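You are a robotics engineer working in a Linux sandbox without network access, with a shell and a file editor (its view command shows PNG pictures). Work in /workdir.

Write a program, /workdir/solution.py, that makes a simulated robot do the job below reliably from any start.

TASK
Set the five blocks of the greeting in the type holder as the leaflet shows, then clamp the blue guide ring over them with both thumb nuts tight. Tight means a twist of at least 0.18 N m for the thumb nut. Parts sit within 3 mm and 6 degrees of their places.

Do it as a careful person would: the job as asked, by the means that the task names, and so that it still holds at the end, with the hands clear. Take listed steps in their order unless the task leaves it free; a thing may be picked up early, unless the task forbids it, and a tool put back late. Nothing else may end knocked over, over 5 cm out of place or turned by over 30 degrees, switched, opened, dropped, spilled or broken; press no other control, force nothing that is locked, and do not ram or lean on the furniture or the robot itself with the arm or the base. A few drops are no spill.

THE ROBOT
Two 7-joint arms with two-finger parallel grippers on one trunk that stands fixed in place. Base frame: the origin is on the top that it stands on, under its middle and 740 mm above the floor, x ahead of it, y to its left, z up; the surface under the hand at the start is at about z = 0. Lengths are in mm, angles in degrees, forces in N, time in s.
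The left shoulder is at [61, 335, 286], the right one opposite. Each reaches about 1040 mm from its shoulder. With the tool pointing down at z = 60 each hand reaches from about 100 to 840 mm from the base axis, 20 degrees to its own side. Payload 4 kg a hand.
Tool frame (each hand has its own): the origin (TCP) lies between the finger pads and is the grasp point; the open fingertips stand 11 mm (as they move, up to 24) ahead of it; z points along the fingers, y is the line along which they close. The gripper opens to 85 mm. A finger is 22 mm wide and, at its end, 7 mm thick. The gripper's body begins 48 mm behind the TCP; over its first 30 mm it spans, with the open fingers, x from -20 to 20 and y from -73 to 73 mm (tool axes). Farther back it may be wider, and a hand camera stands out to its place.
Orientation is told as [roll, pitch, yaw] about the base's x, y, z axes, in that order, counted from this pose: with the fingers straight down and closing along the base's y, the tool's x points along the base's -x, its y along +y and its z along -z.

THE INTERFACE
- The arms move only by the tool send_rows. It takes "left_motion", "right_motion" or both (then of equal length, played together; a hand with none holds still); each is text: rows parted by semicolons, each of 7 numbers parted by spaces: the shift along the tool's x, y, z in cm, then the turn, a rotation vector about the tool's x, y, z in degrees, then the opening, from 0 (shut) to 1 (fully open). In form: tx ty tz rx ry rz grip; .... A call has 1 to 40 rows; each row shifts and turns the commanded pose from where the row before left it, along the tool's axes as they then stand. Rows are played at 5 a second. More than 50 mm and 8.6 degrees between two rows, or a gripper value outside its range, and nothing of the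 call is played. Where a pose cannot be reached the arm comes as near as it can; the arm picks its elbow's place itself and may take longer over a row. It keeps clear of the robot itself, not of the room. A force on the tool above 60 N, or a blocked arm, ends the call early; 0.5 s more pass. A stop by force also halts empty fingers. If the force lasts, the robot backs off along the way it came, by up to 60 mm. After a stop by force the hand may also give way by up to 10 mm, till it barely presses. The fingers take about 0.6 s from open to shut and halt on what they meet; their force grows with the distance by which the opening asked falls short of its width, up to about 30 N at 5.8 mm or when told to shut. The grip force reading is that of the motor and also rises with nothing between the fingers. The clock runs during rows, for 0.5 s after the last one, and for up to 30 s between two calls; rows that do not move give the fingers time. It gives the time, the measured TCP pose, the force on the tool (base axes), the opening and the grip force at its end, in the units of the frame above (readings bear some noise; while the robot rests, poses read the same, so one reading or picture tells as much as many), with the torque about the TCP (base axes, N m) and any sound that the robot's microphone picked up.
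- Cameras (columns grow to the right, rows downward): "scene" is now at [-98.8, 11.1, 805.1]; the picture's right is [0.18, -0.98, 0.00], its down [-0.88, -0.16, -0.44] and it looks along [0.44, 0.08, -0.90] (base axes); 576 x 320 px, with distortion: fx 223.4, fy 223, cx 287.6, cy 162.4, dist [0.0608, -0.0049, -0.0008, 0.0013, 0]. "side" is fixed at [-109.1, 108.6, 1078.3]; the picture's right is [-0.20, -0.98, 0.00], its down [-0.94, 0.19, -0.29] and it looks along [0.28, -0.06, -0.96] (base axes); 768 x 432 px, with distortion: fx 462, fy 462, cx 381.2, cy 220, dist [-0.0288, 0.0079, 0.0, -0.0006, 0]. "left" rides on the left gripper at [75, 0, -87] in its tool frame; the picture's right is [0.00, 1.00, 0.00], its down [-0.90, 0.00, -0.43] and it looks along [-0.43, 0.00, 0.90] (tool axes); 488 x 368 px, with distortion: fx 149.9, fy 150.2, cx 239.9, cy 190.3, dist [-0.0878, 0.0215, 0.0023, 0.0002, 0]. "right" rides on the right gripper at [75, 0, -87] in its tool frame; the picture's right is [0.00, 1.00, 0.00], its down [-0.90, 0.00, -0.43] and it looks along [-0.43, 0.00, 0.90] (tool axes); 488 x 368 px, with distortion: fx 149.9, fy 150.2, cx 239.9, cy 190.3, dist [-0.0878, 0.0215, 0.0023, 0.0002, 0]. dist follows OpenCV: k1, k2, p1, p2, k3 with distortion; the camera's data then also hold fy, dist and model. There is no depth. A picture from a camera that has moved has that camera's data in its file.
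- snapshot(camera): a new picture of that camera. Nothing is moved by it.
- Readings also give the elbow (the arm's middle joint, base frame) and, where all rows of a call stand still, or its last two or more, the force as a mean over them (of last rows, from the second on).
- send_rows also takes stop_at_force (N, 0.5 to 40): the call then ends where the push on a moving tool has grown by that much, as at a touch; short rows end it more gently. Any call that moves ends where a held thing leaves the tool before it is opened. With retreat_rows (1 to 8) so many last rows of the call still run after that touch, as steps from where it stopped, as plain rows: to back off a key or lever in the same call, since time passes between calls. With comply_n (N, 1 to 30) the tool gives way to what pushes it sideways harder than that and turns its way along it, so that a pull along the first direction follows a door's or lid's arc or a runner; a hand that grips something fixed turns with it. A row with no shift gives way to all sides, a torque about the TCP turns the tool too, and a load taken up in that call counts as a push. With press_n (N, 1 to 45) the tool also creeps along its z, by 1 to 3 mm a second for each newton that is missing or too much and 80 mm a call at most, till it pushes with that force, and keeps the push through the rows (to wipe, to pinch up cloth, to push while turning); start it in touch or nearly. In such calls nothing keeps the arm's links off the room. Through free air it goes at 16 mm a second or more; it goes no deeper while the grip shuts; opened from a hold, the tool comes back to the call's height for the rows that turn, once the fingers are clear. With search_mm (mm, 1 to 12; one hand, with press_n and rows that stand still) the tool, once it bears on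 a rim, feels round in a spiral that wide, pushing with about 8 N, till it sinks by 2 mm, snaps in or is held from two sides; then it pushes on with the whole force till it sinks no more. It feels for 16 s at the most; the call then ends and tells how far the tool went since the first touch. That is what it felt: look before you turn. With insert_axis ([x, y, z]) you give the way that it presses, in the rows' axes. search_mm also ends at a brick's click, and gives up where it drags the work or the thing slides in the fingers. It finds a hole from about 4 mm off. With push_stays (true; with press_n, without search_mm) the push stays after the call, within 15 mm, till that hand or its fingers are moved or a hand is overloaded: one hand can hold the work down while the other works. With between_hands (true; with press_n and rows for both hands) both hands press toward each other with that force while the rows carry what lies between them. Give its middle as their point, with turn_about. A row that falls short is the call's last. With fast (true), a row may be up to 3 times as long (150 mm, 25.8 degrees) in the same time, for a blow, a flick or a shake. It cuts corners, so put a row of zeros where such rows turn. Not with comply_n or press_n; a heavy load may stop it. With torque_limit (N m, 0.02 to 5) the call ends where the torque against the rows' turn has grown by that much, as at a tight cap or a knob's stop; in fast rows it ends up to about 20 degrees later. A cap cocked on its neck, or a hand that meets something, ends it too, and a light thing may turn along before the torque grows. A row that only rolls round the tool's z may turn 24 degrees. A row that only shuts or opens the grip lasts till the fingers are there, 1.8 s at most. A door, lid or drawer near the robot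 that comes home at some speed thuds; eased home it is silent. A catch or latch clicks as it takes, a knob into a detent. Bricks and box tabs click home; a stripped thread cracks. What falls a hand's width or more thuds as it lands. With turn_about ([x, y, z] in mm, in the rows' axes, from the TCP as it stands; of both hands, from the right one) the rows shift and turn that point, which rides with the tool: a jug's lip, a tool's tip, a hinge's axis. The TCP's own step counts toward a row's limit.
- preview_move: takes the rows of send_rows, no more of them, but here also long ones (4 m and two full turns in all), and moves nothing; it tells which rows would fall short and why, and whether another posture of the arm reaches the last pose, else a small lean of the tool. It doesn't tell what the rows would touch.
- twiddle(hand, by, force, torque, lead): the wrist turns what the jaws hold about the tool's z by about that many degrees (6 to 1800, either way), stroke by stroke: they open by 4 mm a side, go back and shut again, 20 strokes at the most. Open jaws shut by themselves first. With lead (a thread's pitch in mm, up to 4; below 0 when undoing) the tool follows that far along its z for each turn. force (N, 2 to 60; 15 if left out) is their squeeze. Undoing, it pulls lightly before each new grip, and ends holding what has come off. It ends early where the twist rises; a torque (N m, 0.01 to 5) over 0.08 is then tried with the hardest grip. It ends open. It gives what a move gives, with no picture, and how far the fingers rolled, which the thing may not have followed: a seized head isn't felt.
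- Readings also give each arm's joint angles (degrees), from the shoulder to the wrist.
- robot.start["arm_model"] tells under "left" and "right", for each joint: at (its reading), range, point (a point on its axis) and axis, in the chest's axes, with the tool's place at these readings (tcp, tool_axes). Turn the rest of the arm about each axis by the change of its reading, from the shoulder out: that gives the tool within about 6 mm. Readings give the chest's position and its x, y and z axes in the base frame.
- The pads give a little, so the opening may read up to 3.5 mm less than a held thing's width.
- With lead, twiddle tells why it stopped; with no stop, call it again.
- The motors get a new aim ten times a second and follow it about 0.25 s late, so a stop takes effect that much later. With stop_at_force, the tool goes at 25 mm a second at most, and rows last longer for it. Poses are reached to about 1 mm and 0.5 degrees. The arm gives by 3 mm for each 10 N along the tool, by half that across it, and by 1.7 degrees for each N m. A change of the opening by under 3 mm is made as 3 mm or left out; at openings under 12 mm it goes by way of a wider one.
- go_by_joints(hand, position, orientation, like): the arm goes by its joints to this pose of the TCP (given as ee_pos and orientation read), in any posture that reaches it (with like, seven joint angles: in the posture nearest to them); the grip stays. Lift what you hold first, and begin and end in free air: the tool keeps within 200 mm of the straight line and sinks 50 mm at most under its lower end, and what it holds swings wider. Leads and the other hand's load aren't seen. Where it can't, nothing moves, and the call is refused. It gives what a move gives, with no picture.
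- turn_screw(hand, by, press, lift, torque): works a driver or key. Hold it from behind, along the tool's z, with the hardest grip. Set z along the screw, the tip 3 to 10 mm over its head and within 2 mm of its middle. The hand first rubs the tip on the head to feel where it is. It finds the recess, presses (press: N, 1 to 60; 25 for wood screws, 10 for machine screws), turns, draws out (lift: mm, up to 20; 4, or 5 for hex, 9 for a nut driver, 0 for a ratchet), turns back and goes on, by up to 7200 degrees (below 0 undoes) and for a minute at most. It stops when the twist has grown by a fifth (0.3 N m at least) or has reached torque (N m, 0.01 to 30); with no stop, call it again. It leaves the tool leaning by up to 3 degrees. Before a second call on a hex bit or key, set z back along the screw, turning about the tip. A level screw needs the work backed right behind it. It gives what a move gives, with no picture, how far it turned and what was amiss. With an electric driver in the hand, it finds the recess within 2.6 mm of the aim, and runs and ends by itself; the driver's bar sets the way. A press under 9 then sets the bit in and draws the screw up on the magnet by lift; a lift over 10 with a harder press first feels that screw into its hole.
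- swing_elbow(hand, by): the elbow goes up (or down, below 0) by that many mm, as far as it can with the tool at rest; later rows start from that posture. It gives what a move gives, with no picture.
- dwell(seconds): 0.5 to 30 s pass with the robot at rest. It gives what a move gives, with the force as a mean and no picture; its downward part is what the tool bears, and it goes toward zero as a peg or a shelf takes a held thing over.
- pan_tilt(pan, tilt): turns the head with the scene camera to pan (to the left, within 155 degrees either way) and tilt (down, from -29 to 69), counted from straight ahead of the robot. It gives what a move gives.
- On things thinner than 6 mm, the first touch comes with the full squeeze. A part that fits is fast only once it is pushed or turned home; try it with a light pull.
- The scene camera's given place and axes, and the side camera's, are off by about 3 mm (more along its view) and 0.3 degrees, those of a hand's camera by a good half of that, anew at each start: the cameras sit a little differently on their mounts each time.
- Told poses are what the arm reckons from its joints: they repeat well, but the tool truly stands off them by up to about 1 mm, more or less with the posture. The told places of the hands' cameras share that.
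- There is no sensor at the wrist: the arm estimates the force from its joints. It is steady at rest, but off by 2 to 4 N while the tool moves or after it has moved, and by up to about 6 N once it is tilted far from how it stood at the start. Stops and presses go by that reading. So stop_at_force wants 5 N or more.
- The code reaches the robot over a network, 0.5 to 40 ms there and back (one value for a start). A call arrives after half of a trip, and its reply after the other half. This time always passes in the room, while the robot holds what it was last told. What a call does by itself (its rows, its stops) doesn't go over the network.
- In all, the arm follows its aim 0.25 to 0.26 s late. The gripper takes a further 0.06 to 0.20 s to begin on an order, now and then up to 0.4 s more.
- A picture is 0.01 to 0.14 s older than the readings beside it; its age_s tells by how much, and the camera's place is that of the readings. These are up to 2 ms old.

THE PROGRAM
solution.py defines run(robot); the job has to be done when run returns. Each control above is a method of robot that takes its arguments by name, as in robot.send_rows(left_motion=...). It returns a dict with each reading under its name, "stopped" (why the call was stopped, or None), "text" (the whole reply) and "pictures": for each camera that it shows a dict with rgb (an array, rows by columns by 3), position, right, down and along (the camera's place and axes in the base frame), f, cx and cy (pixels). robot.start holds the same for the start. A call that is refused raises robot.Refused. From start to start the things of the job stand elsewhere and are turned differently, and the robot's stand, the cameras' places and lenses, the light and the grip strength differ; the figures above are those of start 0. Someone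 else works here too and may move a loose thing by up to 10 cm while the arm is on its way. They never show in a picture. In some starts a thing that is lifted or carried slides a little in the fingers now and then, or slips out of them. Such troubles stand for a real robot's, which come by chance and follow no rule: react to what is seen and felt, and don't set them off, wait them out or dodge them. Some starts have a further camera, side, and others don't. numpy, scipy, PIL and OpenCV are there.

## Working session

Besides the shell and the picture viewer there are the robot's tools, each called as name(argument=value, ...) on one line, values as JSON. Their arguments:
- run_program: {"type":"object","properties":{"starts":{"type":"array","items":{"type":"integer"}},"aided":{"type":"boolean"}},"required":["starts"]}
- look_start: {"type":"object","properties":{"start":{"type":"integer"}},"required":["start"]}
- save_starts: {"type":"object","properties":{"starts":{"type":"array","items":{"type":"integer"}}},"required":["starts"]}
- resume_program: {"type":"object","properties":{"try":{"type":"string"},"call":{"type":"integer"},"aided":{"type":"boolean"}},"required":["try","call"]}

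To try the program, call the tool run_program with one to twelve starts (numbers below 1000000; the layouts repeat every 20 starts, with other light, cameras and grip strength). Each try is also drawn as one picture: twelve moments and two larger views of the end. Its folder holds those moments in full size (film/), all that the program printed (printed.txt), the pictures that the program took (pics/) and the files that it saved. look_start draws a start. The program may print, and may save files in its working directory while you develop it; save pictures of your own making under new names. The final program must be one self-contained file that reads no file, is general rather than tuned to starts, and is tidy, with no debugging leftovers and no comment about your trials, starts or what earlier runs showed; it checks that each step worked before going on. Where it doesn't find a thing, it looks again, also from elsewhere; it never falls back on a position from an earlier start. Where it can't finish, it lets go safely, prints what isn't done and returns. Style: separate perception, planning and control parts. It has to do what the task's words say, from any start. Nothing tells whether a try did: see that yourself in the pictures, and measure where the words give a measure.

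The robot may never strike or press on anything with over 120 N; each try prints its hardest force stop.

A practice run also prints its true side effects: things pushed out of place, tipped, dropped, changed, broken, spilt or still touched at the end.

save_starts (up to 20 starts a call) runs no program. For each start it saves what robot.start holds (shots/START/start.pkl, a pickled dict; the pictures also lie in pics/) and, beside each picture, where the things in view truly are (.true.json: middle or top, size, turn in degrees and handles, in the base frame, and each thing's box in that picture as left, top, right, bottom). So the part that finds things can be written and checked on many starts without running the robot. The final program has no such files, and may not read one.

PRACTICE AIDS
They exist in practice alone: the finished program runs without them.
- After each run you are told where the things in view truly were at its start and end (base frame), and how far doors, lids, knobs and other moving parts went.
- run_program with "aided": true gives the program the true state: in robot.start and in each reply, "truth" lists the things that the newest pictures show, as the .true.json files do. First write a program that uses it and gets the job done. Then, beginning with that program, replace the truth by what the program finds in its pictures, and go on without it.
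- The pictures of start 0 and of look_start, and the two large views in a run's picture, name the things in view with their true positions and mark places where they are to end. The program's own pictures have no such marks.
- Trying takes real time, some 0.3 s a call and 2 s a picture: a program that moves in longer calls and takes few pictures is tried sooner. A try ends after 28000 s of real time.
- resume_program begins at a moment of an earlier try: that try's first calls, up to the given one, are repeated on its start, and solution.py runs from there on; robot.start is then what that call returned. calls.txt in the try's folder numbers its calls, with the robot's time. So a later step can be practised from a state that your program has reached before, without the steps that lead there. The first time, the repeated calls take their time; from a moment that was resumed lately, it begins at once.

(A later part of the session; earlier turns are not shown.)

```bash
cd /workdir; cat src/e_world.py; cat src/f_plan.py
```

```text
# ======================================================================================
# Perception: what is known to be where
# ======================================================================================

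CLOSE_RANGE = 235.0         # from farther than this a small thing is noted but not told apart
GOOD_MISFIT = 0.2
STANDING = np.array([30.0, 30.0, 0.02, 0.01, 0.01, 30.0])
NUT_STANDING = np.array([30.0, 30.0, 0.02, 0.01, 0.01, 0.01])
HALF_TURN = Pose.level((0, 0, 0), 180.0)


@dataclass(eq=False)
class Thing:
    kind: str               # a block's name, "nut", "ring", "rest", "holder" or "unknown"
    pose: Pose
    view: View = None       # the close view that the pose was last measured in
    radius: float = 0.0     # of an unknown thing
    sureness: float = 0.0   # that a block's print is read the right way up; of an unknown thing, that it is there
    placed: bool = False
    visits: int = 0


def read_block(view, name, pose, freedom=STANDING, mixed=(False, True)):
    """Fit a block both ways round. Gives the better pose, its misfit and how much better it is."""
    pose, misfit = fit_part(view, name, pose, freedom, mixed)
    other, other_misfit = fit_part(view, name, pose @ HALF_TURN, freedom, (True,))
    if other_misfit < misfit:
        pose, misfit, other_misfit = other, other_misfit, misfit
    return pose, misfit, (other_misfit / misfit) ** 2 - 1


def identify(view, island):
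    """The upright block or nut that explains an island or a part of it, or None."""
    found = []
    centre = view.on_level(island.pixels.mean(0), BLOCK_HEIGHT)
    for likeness, name, pose in glyph_guesses(view, centre, island.radius)[:2]:
        if likeness > 0.65:
            pose, misfit, sureness = read_block(view, name, pose)
            found.append((misfit, Thing(name, pose, view, sureness=sureness)))
    brass = island.pixels[view.masks["brass"][island.pixels[:, 1], island.pixels[:, 0]] > 0.5]
    if len(brass) > 25:
        pose = Pose(view.on_level(brass.mean(0), NUT_HEIGHT - 2) - UP * (NUT_HEIGHT / 2 - 2))
        pose, misfit = fit_part(view, "nut", pose, NUT_STANDING, (False, False, True))
        found.append((misfit, Thing("nut", pose, view)))
    misfit, thing = min(found, key=lambda f: f[0], default=(1.0, None))
    note("identify", island.centre.round(), int(island.area), [(t.kind, round(m, 3), round(t.sureness, 2)) for m, t in found])  #dbg
    return thing if misfit < GOOD_MISFIT else None


class World:
    """The things on the table, kept up to date by every picture that it is shown."""

    def __init__(self):
        self.leaflet = None
        self.things = []
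        self.table = np.zeros(table_map(20.0).shape[:2], bool)

    def all(self, kind, placed=False):
        return [t for t in self.things if t.kind == kind and t.placed == placed]

    def one(self, kind, placed=False):
        return next(iter(self.all(kind, placed)), None)

    def forget(self, things):
        self.things = [t for t in self.things if t not in things]

    def replace(self, thing):
        self.forget(self.all(thing.kind))
        self.things.append(thing)

    def on_table(self, points, margin):
        """Whether points lie well inside the hull of the table that has been seen."""
        sides = ConvexHull(table_map(20.0)[self.table][:, :2]).equations
        return (np.asarray(points)[..., :2] @ sides[:, :2].T + sides[:, 2]).max(-1) < -margin

    def is_close(self, view, point, extra=0.0):
        return view.tool is not None and np.linalg.norm(point - view.camera.p) < CLOSE_RANGE + extra

    def is_bare(self, view, points):
        """Whether the picture shows nothing but table where these points should be."""
        return view.mask_at("table", points).mean() > 0.85

    def observe(self, view):
        self.table |= ndimage.binary_opening(view.mask_at("table", table_map(20.0)) > 0.9, np.ones((3, 3)))
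        if view.tool is not None:
            self.observe_leaflet(view)
        self.observe_holder(view)
        self.observe_ring(view)
        self.observe_small_things(view)

    def observe_leaflet(self, view):
        def foot(eye):
            edges = Edges.line((15 - LEAFLET_WIDTH / 2, 0, 0), (LEAFLET_WIDTH / 2 - 15, 0, 0), (0, -1, 0), PAPER, 5.0)
            return edges.only(np.linalg.norm(edges.points - eye, axis=1) < 300)

        if len(foot(self.leaflet.inverse()(view.camera.p)).points) > 30:
            fit = fit_edges([view], foot, self.leaflet, np.array([10.0, 10.0, 0.01, 0.01, 0.01, 1.0]))
            if fit.share > 0.7 and fit.count > 25:
                self.leaflet = fit.pose

    def observe_holder(self, view):
        holder = self.one("holder")
        shape = partial(holder_shape, ringed=bool(self.one("ring", placed=True)))

        def measured(pose):
            if not self.is_close(view, pose.p, 50.0):
                return None
            fit = fit_edges([view], shape, pose, HOLDER_FREEDOM, (9, 5, 3, 1.5, 1.5))
            note("holder fit", ps(fit.pose), round(fit.share, 2), fit.count)  #dbg
            return fit.pose if fit.share > 0.6 and fit.count > 50 and fit.spread > 25 else None

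        if holder:
            pose = measured(holder.pose)
            if pose:
                return self.move_holder(holder, pose, view)
            if holder.view and not self.is_bare(view, holder.pose(PLATE_POINTS)) and not self.is_close(view, holder.pose.p):
                return None
            if self.is_bare(view, holder.pose(PLATE_POINTS)) and not holder.view:
                self.forget([holder])
        for guess, score in guess_holder(view):
            pose, holder = measured(guess), self.one("holder")
            stale = holder is None or (holder.view is None and score > holder.sureness) or self.is_bare(view, holder.pose(PLATE_POINTS))
            if pose or (stale and score > 1.33):
                if holder is None:
                    holder = Thing("holder", guess)
                    self.things.append(holder)
                holder.sureness = score
                return self.move_holder(holder, pose or guess, view if pose else None)
        return None

    def move_holder(self, holder, pose, view):
        """The holder keeps the way round that it had, and what is in it goes along."""
        if abs(wrap(pose.yaw - holder.pose.yaw)) > 90:
            pose = pose @ HALF_TURN
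        for thing in self.things:
            if thing.placed:
                thing.pose = pose @ holder.pose.inverse() @ thing.pose
        holder.pose, holder.view = pose, view

    def observe_ring(self, view):
        if self.one("ring", placed=True):
            return
        ring = self.one("ring")
        if ring and self.is_bare(view, ring.pose(RING_POINTS)):
            self.forget([ring])
            ring = None
        top = REST_TOP + RING_THICK
        for guess in ([ring.pose] if ring else []) + guess_ring(view, top):
            if self.is_close(view, guess.p, 30.0):
                fit = fit_edges([view], ring_shape, guess, np.array([30.0, 30.0, 10.0, 3.0, 3.0, 30.0]), (10, 6, 3, 1.5, 1.5))
                note("ring fit", ps(fit.pose), round(fit.share, 2), fit.count)  #dbg
                if fit.share > 0.6 and fit.count > 50:
                    return self.move_ring(fit.pose, view)
            if ring is None and self.on_table(guess.p, 30.0):
                return self.move_ring(guess, None)

    def move_ring(self, pose, view):
        for top in (RING_THICK, REST_TOP + RING_THICK):
            if view and abs(pose.p[2] - top) < 4 and pose.tilt < 3:
                level = Pose.level(view.on_level(view.project(pose.p), top), pose.yaw)
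                pose = fit_edges([view], ring_shape, level, STANDING, (3, 1.5, 1.5)).pose
        self.replace(Thing("ring", pose, view))
        if abs(pose.p[2] - REST_TOP - RING_THICK) < 1:
            self.replace(Thing("rest", Pose.level(pose.p * [1, 1, 0], pose.yaw)))

    def observe_small_things(self, view):
        loose = [t for t in self.things if not t.placed and t.kind not in ("holder", "ring", "rest")]
        self.forget([t for t in loose if self.is_gone(view, t)])
        known = [t.pose(corners(t.kind) * 1.1) for t in self.things if t.placed and t.kind != "ring"]
        for rest in self.all("rest"):
            known += [rest.pose(centre + CORNER_SIGNS * (half + 3)) for centre, half in REST_BARS]
        known.append(self.leaflet(leaflet_points((-LEAFLET_WIDTH / 2, LEAFLET_WIDTH / 2), (0, LEAFLET_HEIGHT))))
        for _ in range(3):
            fresh = []
            for island in small_things(view, known):
                if not self.on_table(island.centre, 15.0):
                    continue
                thing = identify(view, island) if island.whole and self.is_close(view, island.centre) else None
                if thing:
                    self.add_part(thing)
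                    fresh.append(thing.pose(corners(thing.kind) * 1.15))
                else:
                    self.add_unknown(view, island)
            known += fresh
            if not fresh:
                break

    def is_gone(self, view, thing):
        if np.linalg.norm(thing.pose.p - view.camera.p) > (400 if view.tool else 1400):
            return False
        spread = 5.0 if thing.kind != "unknown" and view.tool else 14.0
        points = thing.pose.p + np.array([(x, y, 0) for x in (-1, -0.5, 0, 0.5, 1) for y in (-1, -0.5, 0, 0.5, 1)]) * spread
        return view.mask_at("table", points).min() > 0.5

    def add_part(self, thing):
        near = [t for t in self.things if not t.placed and t.kind in SMALL + ("unknown",) and apart(t.pose.p, thing.pose.p) < 13]
        for old in near:
            if old.kind == thing.kind in BLOCK_LENGTH and abs(wrap(old.pose.yaw - thing.pose.yaw, 180.0)) < 8:
                same = abs(wrap(old.pose.yaw - thing.pose.yaw)) < 90
                thing.sureness += old.sureness if same else -old.sureness
                if thing.sureness < 0:
                    thing.pose, thing.sureness = thing.pose @ HALF_TURN, -thing.sureness
        self.forget(near + (self.all(thing.kind) if thing.kind != "nut" else []))
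        self.things.append(thing)

    def add_unknown(self, view, island):
        ring = self.one("ring")
        if ring and apart(ring.pose.p, island.centre) < 62 and not self.is_close(view, island.centre):
            return
        for thing in self.things:
            if thing.kind in SMALL and np.all(np.abs(thing.pose.inverse()(island.centre)[:2]) < half_size(thing.kind)[:2] + 9):
                return
            if thing.kind == "unknown" and apart(thing.pose.p, island.centre) < 18:
                if self.is_close(view, island.centre) and island.whole:
                    thing.pose, thing.radius = Pose(island.centre), min(island.radius, 30.0)
                thing.sureness += island.shore
                return
        self.things.append(Thing("unknown", Pose(island.centre), radius=min(island.radius, 30.0), sureness=island.shore))
# ======================================================================================
# Planning: where a hand can be
# ======================================================================================

UPPER_ARM, FOREARM = 420.8, 314.3
WRIST_LIMIT = 152.0         # of the wrist's turn; beyond it the arm has to swing its elbow out
SAFE_HEIGHT = 54.0          # everything on the table is lower than this


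class Solid:
    """A box, or with rounding an upright cylinder, and the margin that is kept from it."""

    def __init__(self, pose, half, rounding=0.0, margin=2.5):
        self.pose, self.half, self.rounding, self.margin = pose, np.array(half, float), rounding, margin

    @staticmethod
    def rod(a, b, radius, margin=2.5):
        a, b = np.array(a, float), np.array(b, float)
        length = np.linalg.norm(b - a)
        along = Rotation.align_vectors([b - a], [UP])[0].as_matrix()
        return Solid(Pose((a + b) / 2, along), (0, 0, length / 2), radius, margin)

    def distance(self, points):
        x, y, z = np.moveaxis(np.abs((points - self.pose.p) @ self.pose.R) - self.half, -1, 0)
        flat = np.hypot(np.maximum(x, 0), np.maximum(y, 0)) + np.minimum(np.maximum(x, y), 0) - self.rounding
        return np.hypot(np.maximum(flat, 0), np.maximum(z, 0)) + np.minimum(np.maximum(flat, z), 0) - self.margin


TABLE = Solid(Pose((0, 0, -100)), (3000, 3000, 100), margin=1.0)
ROBOT_SOLIDS = [Solid.rod((0, 0, 0), (0, 0, 60), 47), Solid(Pose((0, 0, 80)), (42, 22, 25)),
                Solid.rod((-5, 0, 100), (-120, 0, 700), 22), Solid.rod((-130, 0, 700), (-130, 0, 950), 120),
                *(Solid.rod((*axis, 0), (*axis, SHOULDER_Z + 55), 52, 6.0) for axis in ARM_AXIS.values())]


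def room_solids(leaflet):
    """The leaflet, the wall behind it, and the parts of the robot that stand still."""
    half, top = LEAFLET_WIDTH / 2 + 8, LEAFLET_HEIGHT * np.array([0, LEAFLET_LEAN, 1])
    slope = Pose(top / 2, turn((-np.degrees(np.arctan(LEAFLET_LEAN)), 0, 0)))
    return ROBOT_SOLIDS + [
        Solid(leaflet @ slope @ Pose((0, 35, 0)), (half, 35, np.linalg.norm(top) / 2), margin=7.0),
        Solid(leaflet @ Pose((0, (top[1] + LEAFLET_DEPTH) / 2, top[2] / 2)), (half, (LEAFLET_DEPTH - top[1]) / 2, top[2] / 2), margin=10.0),
        Solid(leaflet @ Pose((0, LEAFLET_DEPTH + 1000, 0)), (3000, 1000, 3000), margin=15.0)]


def thing_solids(thing):
    pose = thing.pose
    if thing.kind in BLOCK_LENGTH:
        return [Solid(pose, half_size(thing.kind))]
    if thing.kind == "nut":
        return [Solid(pose, (0, 0, NUT_HEIGHT / 2), NUT_RADIUS)]
    if thing.kind == "ring":
        middle = pose @ Pose(-UP * RING_THICK / 2)
        return [Solid(middle, (0, 0, RING_THICK / 2), RING_OUTER), Solid(middle, (TAB_END, TAB_WIDTH / 2, RING_THICK / 2))]
    if thing.kind == "rest":
        return [Solid(pose @ Pose(centre), half) for centre, half in REST_BARS]
    if thing.kind == "holder":
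        plate = Solid(pose @ Pose(UP * PLATE_TOP / 2), (PLATE[0] / 2, PLATE[1] / 2, PLATE_TOP / 2), margin=1.5)
        return [plate] + [Solid(pose @ Pose((x, 0, top / 2)), (0, 0, top / 2), radius)
                          for x in (STUD_X, -STUD_X) for radius, top in ((COLLAR_RADIUS, COLLAR_TOP), (3.0, STUD_TOP))]
    return [Solid(Pose((*pose.p[:2], 12.0)), (0, 0, 12.0), 0.8 * thing.radius)]


def solids(world, but=()):
    return [TABLE] + room_solids(world.leaflet) + [s for t in world.things if t not in but for s in thing_solids(t)]


@lru_cache(maxsize=None)
def hand_balls(opening):
    """Balls (x, y, z, radius) in the tool's frame that fill the hand."""
    half, tip = opening / 2, finger_reach(opening)
    finger = [(x, half + 3.75, tip - back, 3.75) for x in (-7.5, 0, 7.5) for back in (3.75, 11, 19, 27, 35)]
    for x in (-7, 7):
        finger += [(x, half + 18, tip - 48, 12), (x, 35 + 0.3 * opening, -52, 13), (x, 45 + 0.18 * opening, -72 - 0.15 * opening, 14)]
    finger += [(0, 15, -68, 22), (60, 25, -152, 30)]
    body = [(0, 0, z, 44) for z in (-110, -150, -190, -230, -270, -310)] + [(82, 0, -100, 21), (52, 0, -113, 14)]
    return np.array(finger + [(x, -y, z, r) for x, y, z, r in finger] + body, float)


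def outline_points(kind):
    """Points on the outside of a thing, in its own frame."""
    if kind == "ring":
        rim = [RING_OUTER * heading(a) for a in range(0, 360, 20)]
        tabs = [(s * x, y, 0) for s in (1, -1) for x in (52, 63, TAB_END) for y in (-TAB_WIDTH / 2, 0, TAB_WIDTH / 2)]
        return np.array(rim + tabs) - UP * RING_THICK
    if kind == "holder":
        return Edges.rectangle(*PLATE, 7.0, BRIGHT, 0.0, 8.0).points
    return np.vstack([corners(kind) * [x, 1, 1] for x in (1.0, 0.5, 0.0)])


def posture(side, poses):
    """For tool poses, with the elbow up: the wrists, the elbows, how far the arm stretches and how far the wrist bends."""
    along = np.array([pose.R[:, 2] for pose in poses])
    wrists = np.array([pose.p for pose in poses]) - WRIST_TO_TCP * along
    shoulder = np.r_[ARM_AXIS[side], SHOULDER_Z]
    way = wrists - shoulder
    stretch, radius = np.linalg.norm(way, axis=1), np.hypot(way[:, 0], way[:, 1]) + 1e-9
    lift = np.arctan2(way[:, 2], radius) + np.arccos(np.clip((UPPER_ARM ** 2 + stretch ** 2 - FOREARM ** 2) / (2 * UPPER_ARM * stretch), -1, 1))
    elbows = shoulder + UPPER_ARM * np.c_[way[:, :2] * (np.cos(lift) / radius)[:, None], np.sin(lift)]
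    bend = np.degrees(np.arccos(np.clip(((wrists - elbows) * along).sum(1) / FOREARM, -1, 1)))
    return wrists, elbows, stretch, bend


def in_reach(side, poses, spare=0.0):
    wrists, _, stretch, bend = posture(side, poses)
    outside = np.linalg.norm(wrists[:, :2] - ARM_AXIS[side], axis=1) > 150
    return bool(np.all((stretch > 246 + spare) & (stretch < 724 - spare) & (bend < 112) & outside))


def clearances(side, poses, opening, obstacles, load=None):
    """For each pose and solid, the room between the solid and the hand, the forearm and the points of a load."""
    balls = hand_balls(round(opening))
    if load is not None:
        balls = np.vstack([balls, np.c_[load, np.ones(len(load))]])
    wrists, elbows, _, _ = posture(side, poses)
    points = np.concatenate([[pose(balls[:, :3]) for pose in poses], np.stack([elbows, (elbows + wrists) / 2], 1)], 1)
    radii = np.r_[balls[:, 3], 58.0, 45.0]
    return np.array([(solid.distance(points) - radii).min(1) for solid in obstacles]).T


def polar(side, pose):
    """A tool pose as the wrist's radius and azimuth about the arm's foot, the tool's height, the wrist's turn and the lean.
    The turn is about the last joint's angle: zero with the camera on the side away from the foot."""
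    yaw, lean = pose.yaw_and_lean()
    way = (pose.p - WRIST_TO_TCP * pose.R[:, 2])[:2] - ARM_AXIS[side]
    return np.array([np.hypot(*way), bearing(way), pose.p[2], wrap(yaw + 180.0 - bearing(way)), lean[0], lean[1]])


def from_polar(side, radius, azimuth, z, wrist, *lean):
    pose = Pose.tool((*ARM_AXIS[side], z), wrist + azimuth - 180.0, (*lean, 0.0))
    return pose.shifted(radius * heading(azimuth) + WRIST_TO_TCP * pose.R[:, 2] * [1, 1, 0])


def strain(side, pose):
    """How awkward a pose is for the arm; infinite if it is out of reach."""
    wrist = abs(polar(side, pose)[3])
    if wrist > WRIST_LIMIT or not in_reach(side, [pose], 4.0):
        return np.inf
    stretch = posture(side, [pose])[2][0]
    return (wrist / WRIST_LIMIT) ** 4 + 0.2 * wrist / WRIST_LIMIT + max(0.0, 280 - stretch, stretch - 680) / 60


def can_lower(side, pose, opening, obstacles, height=45.0):
    """Whether the hand can come straight down into this pose."""
    poses = [pose.shifted(UP * height * share) for share in (0.0, 0.2, 0.5, 1.0)]
    return in_reach(side, poses) and clearances(side, poses, opening, obstacles).min() > 0


def lowest_point(pose, opening, load=None):
    balls = hand_balls(round(opening))
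    lowest = (pose(balls[:, :3])[:, 2] - balls[:, 3]).min()
    return lowest if load is None else min(lowest, pose(load)[:, 2].min())


def raised(pose, opening, height, load=None):
    """The pose, moved up or down till the lowest point of the hand and its load is at this height."""
    return pose.shifted(UP * (height - lowest_point(pose, opening, load)))


# ======================================================================================
# Planning: ways from pose to pose
# ======================================================================================

def leg_size(a, b):
    """The number of rows that a leg between two polar places takes at full speed."""
    d = b - a
    tilt = np.hypot(d[4], d[5])
    length = np.linalg.norm([d[0], d[2], np.radians(d[1]) * max(a[0], b[0])]) + np.radians(tilt) * WRIST_TO_TCP
    return max(length / 44.0, (abs(d[1] + d[3]) + tilt) / 8.0, abs(d[1]) / 6.0, abs(d[3]) / 9.0)


def eased(size):
    """Shares of a leg, one for each row, that begin and end slowly."""
    count = int(np.ceil(size)) + 3
    speeds = np.minimum(np.minimum(np.arange(1, count + 1), np.arange(count, 0, -1)) / 3.0, 1.0)
    return np.cumsum(speeds) / speeds.sum()


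def routes(side, start, wrist, goal, opening, obstacles, load=None):
    """Lists of poses that lead from start to goal clear of the obstacles, the shortest first."""
    a, b = polar(side, start), polar(side, goal)
    a[3] = wrist
    needed = np.minimum(clearances(side, [start, goal], opening, obstacles, load).min(0) - 1.0, 7.0)
    tried = []
    for lift in (0.0, 25.0, 60.0, 130.0, 250.0):
        level = min(a[2], b[2]) + lift
        first, last = (np.r_[end[:2], max(end[2], level), end[3:]] for end in (a, b))
        tried.append((lift, [a, first, last, b]))
        for radius, share in itertools.product((a[0], b[0], 290.0, 380.0, 480.0, 600.0), (0.0, 0.5, 1.0)):
            via = np.r_[radius, (first + share * (last - first))[1:3]]
            tried.append((lift, [a, first, np.r_[via, a[3:]], np.r_[via, b[3:]], last, b]))
            tried.append((lift, [a, first, np.r_[radius, first[1:]], np.r_[radius, last[1:]], last, b]))
    legs = [(lift, [(p, q) for p, q in zip(stops, stops[1:]) if np.abs(q - p).max() > 0.01]) for lift, stops in tried]
    seen = set()
    for _, way in sorted(legs, key=lambda w: w[0] / 8 + sum(leg_size(*leg) + 2 for leg in w[1])):
        key = np.round(way).tobytes()
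        if key in seen:
            continue
        seen.add(key)
        probes = [from_polar(side, *(p + s * (q - p))) for p, q in way for s in np.linspace(0, 1, int(3 * leg_size(p, q)) + 3)[1:]]
        if not probes:
            yield [goal]
        elif in_reach(side, probes, -6.0) and np.all(clearances(side, probes, opening, obstacles, load) > needed):
            yield [from_polar(side, *(p + s * (q - p))) for p, q in way for s in eased(leg_size(p, q))]


def parking_poses(side, start, wrist, world):
    """Poses high up and drawn in, the farthest from the work first."""
    obstacles, work = room_solids(world.leaflet), world.leaflet((0, -200, 0))
    options = []
    for azimuth, turned in itertools.product(np.arange(-100.0, 101.0, 5.0), np.arange(-120.0, 121.0, 30.0)):
        pose = from_polar(side, 300.0, azimuth, 520.0, turned, *(15.0 * heading(azimuth - 90))[:2])
        cost = -min(apart(pose.p, work), 620.0) + 0.5 * abs(azimuth - polar(side, start)[1]) + 0.1 * abs(turned - wrist)
        options.append((cost, pose))
    return (pose for _, pose in sorted(options, key=lambda o: o[0]) if clearances(side, [pose], FULL_OPENING, obstacles).min() > 45)


def viewpoints(side, start, wrist, point, world, height=SAFE_HEIGHT, wanted=None):
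    """Poses from which the hand's camera has a close, steep view of a point, the handiest first."""
    azimuth = bearing(point[:2] - ARM_AXIS[side])
    options = []
    for turned, back, lean, lift in itertools.product(np.arange(-135.0, 136.0, 22.5), (35.0, 70.0, 5.0, 110.0), (0, 15, -15, 30, -30), (0, 40, 90)):
        pose = Pose.tool(point, turned + azimuth - 180.0, lean * heading(azimuth + 90))
        pose = raised(pose @ Pose((-back, 0, -height)), FULL_OPENING, height + lift)
        slant = abs(back - 45) / 40 + abs(lean) / 12 + lift / 25
        fancy = abs(turned - wrist) / 120 if wanted is None else abs(turned - wanted) / 12
        options.append((slant + fancy + apart(pose.p, start.p) / 400 + (abs(turned) / WRIST_LIMIT) ** 4, pose))
    obstacles = solids(world)
    for _, pose in sorted(options, key=lambda o: o[0]):
        if strain(side, pose) < np.inf and clearances(side, [pose], FULL_OPENING, obstacles).min() > 6:
            yield pose
```

```bash
cd /workdir; cat src/m_arm.py; cat dev/dbg.py dev/expc.py dev/vis.py dev/truth.py
```

```text
# ======================================================================================
# Control: one arm
# ======================================================================================

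def azimuth(side, p):
    return bearing(p[:2] - ARM_AXIS[side])


def wrist_turn(side, p, yaw):
    """Roughly the last joint's angle: zero with the camera on the side away from the arm's foot."""
    return wrap(yaw + 180.0 - azimuth(side, p))


class Arm:
    """Moves one hand and keeps track of the pose that it is told (aim) and has (pose)."""

    def __init__(self, robot, side):
        self.robot, self.side = robot, side
        self.mount = np.zeros(6)
        self.read(robot.start)
        self.aim = self.pose
        self.asked_opening = min(self.opening, FULL_OPENING)
        picture = View(robot.start["pictures"][side])
        self.camera_to_tool = picture.told.inverse() @ self.pose

    def read(self, reply):
        self.reply = reply
        angles = reply[self.side + "_orientation"]
        self.pose = Pose(reply[self.side + "_ee_pos"], Rotation.from_euler("xyz", angles, degrees=True).as_matrix() @ TOOL_DOWN)
        self.opening = float(reply[self.side + "_grip_width"])
        self.force = np.array(reply[self.side + "_wrist_force"], float)
        self.joints = np.array(reply[self.side + "_joint angles"], float)
        self.stopped = reply["stopped"]

    def look(self):
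        picture = self.robot.snapshot(camera=self.side)["pictures"][self.side]
        view = View(picture, opening=self.opening)
        view.tool = view.told @ self.camera_to_tool
        return view.remount(self.mount)

    def follow(self, poses, rest=0, **options):
        """Go through the poses, one row each. Tells whether the last was reached without a stop."""
        poses = list(poses) + [poses[-1]] * rest
        for first in range(0, len(poses), 40):
            rows, begin = [], self.aim
            for pose in poses[first:first + 40]:
                step = self.aim.inverse() @ pose
                rows.append(" ".join(f"{v:.4f}" for v in (*step.p / 10, *turn_vector(step.R), self.asked_opening / FULL_OPENING)))
                self.aim = pose
            self.read(self.robot.send_rows(**{self.side + "_motion": ";".join(rows)}, **options))
            miss = self.aim.step_to(self.pose)
            if self.stopped and "on the row's line" in self.stopped and apart(begin.p, self.aim.p) < 0.01:
                self.aim = self.aim.shifted(UP * miss[2])
                return False
            if self.stopped or np.linalg.norm(miss[:3]) > 6 or np.linalg.norm(miss[3:]) > 3:
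                self.aim = self.pose
                return False
        return True

    def line(self, goal, step=30.0, angle=7.0, **options):
        way = self.aim.step_to(goal)
        count = max(1, int(np.ceil(max(np.linalg.norm(way[:3]) / step, np.linalg.norm(way[3:]) / angle))))
        return self.follow([self.aim.nudged(way * (i + 1) / count) for i in range(count)], **options)

    def shift(self, by, step=30.0, **options):
        return self.line(self.aim.shifted(by), step, **options)

    def grip(self, opening, rest=1):
        self.asked_opening = float(np.clip(opening, 0, FULL_OPENING))
        self.follow([self.aim], rest=rest)

    def wrist_now(self):
        """The wrist turn of the aim, counted on from the last joint's real angle."""
        joint = self.joints[6] * (1 if self.side == "right" else -1)
        return joint + wrap(wrist_turn(self.side, self.aim.p, self.aim.yaw_and_lean()[0]) - joint)

    def swing(self, goal, **options):
        return self.follow(swing_path(self.side, self.aim, goal, self.wrist_now()), **options)


def swing_path(side, start, goal, wrist=None, step=35.0, angle=7.5):
    """Poses along an arc round the arm's foot on which the wrist never passes its stop."""
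    ends = []
    for pose in (start, goal):
        yaw, lean = pose.yaw_and_lean()
        ends.append(np.r_[apart(pose.p, ARM_AXIS[side]), azimuth(side, pose.p), pose.p[2], wrist_turn(side, pose.p, yaw), lean])
    if wrist is not None:
        ends[0][3] = wrist
    change = ends[1] - ends[0]
    length = np.linalg.norm([change[0], change[2], np.radians(change[1]) * max(ends[0][0], ends[1][0])])
    turning = max(abs(change[1] + change[3]) + np.linalg.norm(change[4:]), abs(change[1]), abs(change[3]))
    count = max(1, int(np.ceil(max(length / step, turning / angle))))
    poses = []
    for radius, angle_there, z, wrist_there, *lean in np.linspace(*ends, count + 1)[1:]:
        place = np.r_[ARM_AXIS[side], z] + radius * heading(angle_there)
        poses.append(Pose.tool(place, wrist_there + angle_there - 180.0, lean))
    return poses


import pickle
np.set_printoptions(suppress=True, linewidth=200, precision=2)
def show(a, tag=''):
    r = a.reply; e = a.aim.step_to(a.pose)
    print('%-8s' % tag, a.pose.p.round(1), 'err', e.round(1), 'F', a.force, 'w', a.opening, r[a.side+'_gripper_force'], 'q', a.joints[[2,6]], (a.stopped or '')[:90], r['t'])
def keep(v, name):
    d = dict(v.__dict__); d['rgb'] = d['rgb'].astype(np.float16); d.pop('masks', None)
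    for k in ('told', 'camera', 'tool'):
        if d[k] is not None: d[k] = (d[k].p, d[k].R)
    pickle.dump(d, open(name+'.pkl', 'wb')); return v
def load(name):
    d = pickle.load(open(name, 'rb')); v = View.__new__(View); d['rgb'] = balanced(d['rgb'].astype(np.float32))
    for k in ('told', 'camera', 'tool'):
        if d[k] is not None: d[k] = Pose(*d[k])
    v.__dict__.update(d); return v
def true(r, name):
    t = [t for t in r['truth'] if t['name'].startswith({'a': 'shortest'}.get(name, name))]
    return [Pose.level(x['centre'], x['yaw']) for x in t]
def ps(P): return '%s yaw %.2f tilt %.2f' % (P.p.round(2), P.yaw, P.tilt)
def near_yaw(a, p, yaw, period=180, want=0):
    return min((yaw + k*period for k in range(int(360/period))), key=lambda y: abs(wrist_turn(a.side, p, y)-want))
def over(a, p, yaw, z, back=75):
    a.swing(Pose.tool(np.r_[p[:2], z] + heading(yaw)*back, yaw), rest=2)
def settle(a, goal, tol=0.25, n=4):
    for i in range(n):
        e = a.pose.step_to(goal)
        if np.abs(e[:2]).max() < tol and abs(e[5]) < 0.3 and i: break
        g = a.aim.nudged(e*0.8) if i else goal
        a.follow([g.shifted(UP*4)]*2+[g], rest=1); print('   settle', a.pose.step_to(goal).round(1))
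def calib(a, H):
    views = []
    for k, phi in enumerate((100, 0, -100)):
        yaw = phi*(1 if a.wrist_now() > 0 or k else 1) + azimuth(a.side, H.p) - 180
        if not k: over(a, H.p, yaw, 200, 35)
        over(a, H.p, yaw, 75, 35)
        views.append(keep(a.look(), 'cal%d' % k))
    a.mount, fit = fit_mount(views, holder_shape, H)
    print('mount', a.mount, ps(fit.pose), fit.share, fit.count)
    return fit.pose
import pickle,numpy as np,cv2
np.set_printoptions(suppress=True, linewidth=200, precision=2)
def L(p): return pickle.load(open(p,'rb'))
def up(im,f): return cv2.resize(np.ascontiguousarray(im),None,fx=f,fy=f,interpolation=cv2.INTER_CUBIC)
def grid(ims,n):
    h=max(i.shape[0] for i in ims); w=max(i.shape[1] for i in ims)
    ims=[np.pad(i,((0,h-i.shape[0]+2),(0,w-i.shape[1]+2),(0,0))) for i in ims]
    ims=ims+[ims[0]*0]*(-len(ims)%n)
    return np.vstack([np.hstack(ims[i:i+n]) for i in range(0,len(ims),n)])
def save(im,name='dev/v.png'): cv2.imwrite(name,np.ascontiguousarray(im[:,:,::-1]))
def proj(d,P):
    Q=(np.asarray(P,float)-d['position'])@np.array([d['right'],d['down'],d['along']]).T
    x,y=Q[...,0]/Q[...,2],Q[...,1]/Q[...,2]; k1,k2,p1,p2,k3=d['dist']; r=x*x+y*y; g=1+k1*r+k2*r*r+k3*r**3
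    return np.stack([d['cx']+d['f']*(x*g+2*p1*x*y+p2*(r+2*x*x)), d['cy']+d['fy']*(y*g+p1*(r+2*y*y)+2*p2*x*y)],-1)
def ortho(d,c,yaw,w,h,z,res):
    a=np.radians(yaw); U,V=np.meshgrid(np.arange(-w/2,w/2,res)+res/2,-(np.arange(-h/2,h/2,res)+res/2))
    P=np.stack([c[0]+U*np.cos(a)-V*np.sin(a),c[1]+U*np.sin(a)+V*np.cos(a),U*0+z],-1)
    m=proj(d,P).astype(np.float32); return cv2.remap(d['rgb'],m[...,0],m[...,1],cv2.INTER_CUBIC)
import json,glob,pickle,numpy as np
def truth(s):
    th={}
    for f in glob.glob(f'/workdir/shots/{s}/pics/*.true.json'):
        for t in json.load(open(f))['things']: th[(t['name'],tuple(t['centre']))]=t
    return [th[k] for k in sorted(th)]
def start(s): return pickle.load(open(f'/workdir/shots/{s}/start.pkl','rb'))
```

```bash
cd /workdir; for f in dev/exp5.py dev/exp6.py dev/exp7.py dev/tab.py dev/t6.py; do echo "#### $f"; cat $f; done; ls runs/010_start0 runs/010_start0/film; cat runs/010_start0/printed.txt | cut -c1-220 | head -80
```

```text
#### dev/exp5.py
def run(robot):
    S = robot.start
    a, b = Arm(robot, 'right'), Arm(robot, 'left')
    H = true(S, 'type holder')[0]; H.p[2] = 0
    H = calib(a, H)
    G = true(S, 'guide')[0]; G.p[2] = 18
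    yaw = near_yaw(a, G.p, G.yaw)
    over(a, G.p, yaw, 75, 35); f = fit_edges([keep(a.look(), 'ring_top')], ring_shape, G); G = f.pose; print('ring', ps(G), f.share)
    yaw = near_yaw(a, G.p, G.yaw); side = G.R[:, 1]*(1 if G.R[1, 1] > 0 else -1)
    g = Pose.tool(np.r_[(G.p + side*39.1)[:2], 10.5+finger_reach(12)], yaw)
    a.grip(22); a.swing(g.shifted(UP*25)); settle(a, g, .5); keep(a.look(), 'ring_pre'); a.grip(0, 3); show(a, 'shut'); keep(a.look(), 'ring_shut')
    hold = a.pose.inverse() @ G
    a.shift(UP*50, 15, rest=2); show(a, 'up'); v = keep(a.look(), 'ring_up')
    f = fit_edges([v], ring_shape, v.tool @ hold, np.array([3, 3, 3, 3, 3, 3.])); print('in hand', (v.tool @ hold).step_to(f.pose), f.share); hold = v.tool.inverse() @ f.pose
    T = [H @ Pose.level([0, 0, 30], k) @ hold.inverse() for k in (0, 180)]
    T = min(T, key=lambda t: abs(wrist_turn(a.side, t.p, t.yaw_and_lean()[0])))
    a.swing(T.shifted(UP*40)); settle(a, T.shifted(UP*22)); keep(a.look(), 'ring_hover')
    a.shift(-UP*26, 2, stop_at_force=5); show(a, 'down'); print('   dz', a.pose.p[2]-T.p[2]); keep(a.look(), 'ring_down')
    a.grip(17); a.shift(UP*45, 10); a.grip(40)
    for k, N in enumerate(true(S, 'thumb')):
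        N.p[2] = 15
        yaw = 0
        over(a, N.p, yaw, 70, 0); over(a, N.p, yaw, 50, 0); f = fit_edges([keep(a.look(), 'nut_top')], nut_shape, N, reaches=(3, 1.5, 1.5)); N = Pose(f.pose.p); print('nut', ps(N), f.share)
        g = Pose.tool(np.r_[N.p[:2], 4+finger_reach(26)], yaw)
        settle(a, g, .4); keep(a.look(), 'nut_pre'); a.grip(0, 3); show(a, 'shut'); keep(a.look(), 'nut_shut')
        hold = a.pose.inverse() @ N
        a.shift(UP*55, 15, rest=2); v = keep(a.look(), 'nut_up')
        f = fit_edges([v], nut_shape, v.tool @ hold, np.array([3, 3, .1, .1, .1, .1]), (2, 1.5)); print('in hand', (v.tool @ hold).step_to(f.pose), f.share); hold = v.tool.inverse() @ f.pose
        P = H([60*(1-2*k), 0, 44+15]); yaw = azimuth(a.side, P)-180
        T = Pose.tool([0, 0, 0], yaw); T = T.shifted(P - T(hold.p))
        a.swing(T.shifted(UP*12)); settle(a, T.shifted(UP*1.5)); keep(a.look(), 'nut_hover%d' % k)
        a.shift(-UP*16, 1, stop_at_force=5); show(a, 'down'); print('   dz', a.pose.p[2]-T.p[2]); keep(a.look(), 'nut_down%d' % k)
        for i in range(6):
            r = robot.twiddle(hand='right', by=720 if i < 2 else 1800, lead=0.8 if k == 0 else 1.0, torque=0.3); a.read(r); a.aim = a.pose
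            print(r['text'].split('\n')[0:2], r['text'].split('\n')[-1], [l for l in r['text'].split('\n') if ':' not in l[:25]], r['right_torque']); show(a, 'tw'); print('   dz', a.pose.p[2]-T.p[2]); keep(a.look(), 'nut_tw%d%d' % (k, i))
            if i == 0: print(r['text'], r.keys())
            if r['stopped']: break
        a.asked_opening = 40; a.grip(40); a.shift(UP*40)
        f = fit_edges([a.look()], holder_shape, H); print('holder', H.step_to(f.pose), f.share); H = f.pose
    for nm in ('day', 'heart', 'lovely', 'a', 'have'):
        B = true(S, nm)[0]
        for k, (yaw, back) in enumerate(((0, 20), (-25, 40), (-50, 30)) if nm == 'day' else ((-100, 40), (-70, 60), (-40, 70)) if nm != 'have' else ((0, 75), (-25, 65), (20, 75))):
            if not k: a.shift(UP*40); over(a, B.p, yaw, 90, back)
            over(a, B.p, yaw, 45, back); show(a, nm); keep(a.look(), 'gl_%s%d' % (nm, k))
#### dev/exp6.py
def snap(robot, cam, name):
    return keep(View(robot.snapshot(camera=cam)['pictures'][cam]), name)
def run(robot):
    a, b = Arm(robot, 'right'), Arm(robot, 'left')
    b.shift(UP*120)
    a.swing(Pose.tool([300, -100, 300], 0))
    import pickle
    # the left camera looks level at the right hand
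    goal = Pose.tool([300+75, 170, 345], 0)
    b.swing(Pose.tool([330, 250, 400], -90))
    b.swing(Pose.tool([330, 130, 300], -90+180*0, (-64.5, 0, 0)), rest=2); show(b, 'L')
    for k, (yaw, w) in enumerate(((0, 85), (-90, 85), (-90, 30), (-90, 0))):
        a.swing(Pose.tool([300, -150, 300], yaw)); a.grip(w, 3); show(a, 'R')
        v = b.look(); keep(v, 'env%d' % k); pickle.dump((a.pose.p, a.pose.R), open('pose%d.pkl' % k, 'wb'))
    b.swing(Pose.tool([330, 330, 400], -90))
    a.swing(Pose.tool([260, -30, 150], -10, (0, 55, 0)), rest=2); show(a, 'R'); keep(a.look(), 'mast0')
    a.swing(Pose.tool([200, -150, 150], -60), rest=2); show(a, 'R'); keep(a.look(), 'mast1')
    r = robot.preview_move(right_motion="0 0 -5 0 0 0 0.3"); print(r)
    for yaw in (0, -45, -90, -135, 45):
        for x in (140, 120, 100, 85, 70):
            g = Pose.tool([x, 0, 32], yaw); path = swing_path('right', a.aim, g.shifted(UP*100), a.wrist_now(), 100, 30)+[g]
            rows, at = [], a.aim
            for p in path:
                s = at.inverse() @ p; at = p; rows.append(" ".join(f"{v:.3f}" for v in (*s.p/10, *turn_vector(s.R), 0.35)))
            r = robot.preview_move(right_motion=';'.join(rows)); print(yaw, x, len(rows), r['text'][:300].replace('\n', ' | '))
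#### dev/exp7.py
def run(robot):
    S = robot.start
    a, b = Arm(robot, 'right'), Arm(robot, 'left')
    print(S['arm_model']['right'])
    H = true(S, 'type holder')[0]; H.p[2] = 0
    H = calib(a, H)
    # oblique looks at the sides
    for k, (yaw, lean) in enumerate(((H.yaw+90, 35), (H.yaw-90, 25))):
        g = Pose.tool(H.p+UP*70+heading(yaw)*-35, yaw); g = g @ Pose([0, 0, 0], turn([0, -lean, 0]))
        a.shift(UP*30); a.swing(g, rest=2); show(a, 'side'); keep(a.look(), 'side%d' % k)
    yaw = near_yaw(a, H.p, H.yaw)
    side = H.R[:, 1]*(1 if H.R[0, 1] < 0 else -1)
    g = Pose.tool(np.r_[(H.p + side*33.7)[:2], 8+finger_reach(26)], yaw)
    a.shift(UP*30); a.swing(g.shifted(UP*55)); a.grip(40); a.shift(-UP*55, 5, stop_at_force=6); show(a, 'down'); a.grip(0, 3); show(a, 'shut'); keep(a.look(), 'held')
    for i in range(4):
        a.line(a.aim.nudged(np.r_[-20, -5, 0, 0, 0, 10]), 4, 2); show(a, 'drag'); print(a.reply['right_torque'])
    a.shift(UP*12, 2, rest=3); show(a, 'lift'); print(a.reply['right_torque']); keep(a.look(), 'lifted')
    a.shift(-UP*12, 2, rest=3); show(a, 'lift')
    a.grip(40); a.shift(UP*100)
    for z in (30, 45, 60, 100):
      for r in (255, 245, 238, 230, 222, 215, 205):
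        g = Pose.tool([60+r, -330, z], -180); rows, at = [], a.aim
        for p in swing_path('right', a.aim, g.shifted(UP*100), a.wrist_now(), 100, 30)+[g]:
            s = at.inverse() @ p; at = p; rows.append(" ".join(f"{v:.3f}" for v in (*s.p/10, *turn_vector(s.R), 0.35)))
        t = robot.preview_move(right_motion=';'.join(rows))['text']
        if 'every' not in t: print(z, r, t[:200]); break
#### dev/tab.py
import json,glob,pickle
for s in range(20):
    th={}
    for f in glob.glob(f'shots/{s}/pics/*.true.json'):
        for t in json.load(open(f))['things']:
            th[(t['name'],tuple(t['centre']))]=t
    d=pickle.load(open(f'shots/{s}/start.pkl','rb'))
    print('== start',s,list(d['pictures']),d['left_ee_pos'],d['right_ee_pos'],d['head pan, tilt'], [ (c,p['f'],p['rgb'].shape[:2]) for c,p in d['pictures'].items()])
    for k in sorted(th):
        t=th[k]; print('   %-22s'%t['name'],t['centre'],t['size'],t['yaw'],t['tilt'])
#### dev/t6.py
from sol import *
from truth import truth, start
import time,sys
for s in range(20):
    S=start(s); T=truth(s); g=lambda n:[Pose.level(t['centre'],t['yaw']) for t in T if n in t['name']]
    Lf=g('leaflet')[0]@Pose([0,-96.5,-133])
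    V={c:View(p) for c,p in S['pictures'].items()}
    out='%2d '%s
    for cams in (('scene','left','right'),tuple(V)):
        t=time.time(); vs=[V[c] for c in cams]; P=find_leaflet(vs)
        if P is None: out+=' NONE %.2f'%leaflet_score(vs,Lf)
        else: e=Lf.inverse()@P; out+=' leaf(%5.1f %5.1f %4.1f s%.2f t%.1f)'%(*e.p[:2],e.yaw,leaflet_score(vs,P),time.time()-t)
    H=g('holder')[0]; G=g('guide')[0]
    for c in ('scene','side'):
        out+=' | H '+' '.join('%d/%d s%.2f'%(apart(p.p,H.p),wrap(p.yaw-H.yaw,180),sc) for p,sc in guess_holder(V[c]))
        out+=' R '+' '.join('%d/%d'%(apart(p.p,G.p),wrap(p.yaw-G.yaw,180)) for p in guess_ring(V[c],18))
        sm=g('block')+g('nut'); I=[i for i in small_things(V[c]) if apart(i.centre,G.p)>62]
        out+=' miss %d false %s'%(sum(min([apart(i.centre,p.p) for i in I]+[99])>15 for p in sm),[tuple(i.centre[:2].astype(int).tolist()) for i in I if min(apart(i.centre,p.p) for p in sm)>15])
    print(out)
runs/010_start0:
cal0.pkl
cal1.pkl
cal2.pkl
calls.txt
film
film.png
held.pkl
lifted.pkl
pics
printed.txt
side0.pkl
side1.pkl
solution.py

runs/010_start0/film:
00_0s.png
01_8s.png
02_8s.png
03_20s.png
04_28s.png
05_34s.png
06_34s.png
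07_40s.png
08_45s.png
09_51s.png
10_51s.png
11_53s.png
{'at': [38.4, 18.42, -6.38, 88.86, 2.07, 72.75, 134.96], 'range': [[-175.0, 175.0], [-126.0, 126.0], [-175.0, 175.0], [2.0, 145.0], [-175.0, 175.0], [-117.0, 117.0], [-175.0, 175.0]], 'point': [[60.0, -330.0, -128.3], [6
mount [ 1.06  2.   -2.25  0.04 -0.25 -0.  ] [252.79 108.39  -0.04] yaw -78.53 tilt 0.13 0.8958333333333334 559
side     [218.3 101.3  69.6] err [-0.2 -0.1 -0.4  0.  -0.1  0.2] F [0.1 0.3 0.7] w 85.3 0.1 q [26.6 58.5]  20.0
side     [287.  115.3  69.4] err [-0.1 -0.  -0.6 -0.3  0.   0.3] F [ 0.5 -1.4  1.1] w 85.3 0.1 q [ 25.4 -20.8]  28.1
down     [220.  101.5  32.2] err [ 0.2 -0.2  0.3 -0.2  0.2  0.4] F [ 0.7 -0.7  0.1] w 40.5 0.0 q [ 9.4 42.3]  36.5
shut     [220.1 101.4  32.2] err [ 0.3 -0.3  0.3 -0.1  0.2  0.1] F [ 1.  -0.3  0.1] w 24.4 29.6 q [ 9.5 42. ]  38.2
drag     [205.7  95.8  32.5] err [0. 0. 0. 0. 0. 0.] F [ 7.6 -2.8  2. ] w 24.4 30.0 q [ 7.3 46.7]  40.1
[-0.14, -0.19, -0.35]
drag     [186.3  90.6  32.8] err [ 0.6 -0.2  0.3 -0.1 -0.1  0.2] F [ 8.8 -2.1  3.7] w 24.4 29.9 q [ 5.9 53.5]  41.9
[0.22, 0.08, -0.29]
drag     [166.6  85.3  32.6] err [ 0.9 -0.5  0.1 -0.2 -0.1 -0.2] F [10.2 -1.8  0.9] w 24.4 29.7 q [ 3.3 57.9]  43.6
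[-0.02, 0.0, -0.31]
drag     [145.4  80.   32.3] err [-0.3 -0.8 -0.2 -0.4 -0.   0.1] F [ 7.7  0.1 -1.6] w 24.4 29.9 q [ 0.6 62.5]  45.3
[-0.09, 0.17, -0.13]
lift     [140.   79.7  40.5] err [0. 0. 0. 0. 0. 0.] F [ 1.4 -2.9 -9.9] w 24.4 29.8 q [-0.1 62.8]  47.6
[-0.17, -0.07, -0.3]
lift     [139.4  79.1  33.6] err [-0.6 -0.6  5.1  0.6 -0.1  0.1] F [-2.2 -5.3  1.7] w 24.4 29.5 q [-0.2 62.6]  49.9
30 215 right hand would fall short: row 8 (row 8: joint 4 at its end (1 is at the shoulder); short by 31.0 mm and 0.0 degrees; no clear posture reaches the last pose from here; it does with the tool turned b
45 215 right hand would fall short: row 8 (row 8: joint 4 at its end (1 is at the shoulder); short by 11.0 mm and 0.0 degrees; no clear posture reaches the last pose from here; it does with the tool turned b
60 205 right hand would fall short: row 8 (row 8: joint 4 at its end (1 is at the shoulder); short by 21.0 mm and 0.0 degrees; no clear posture reaches the last pose from here; it does with the tool turned b
```

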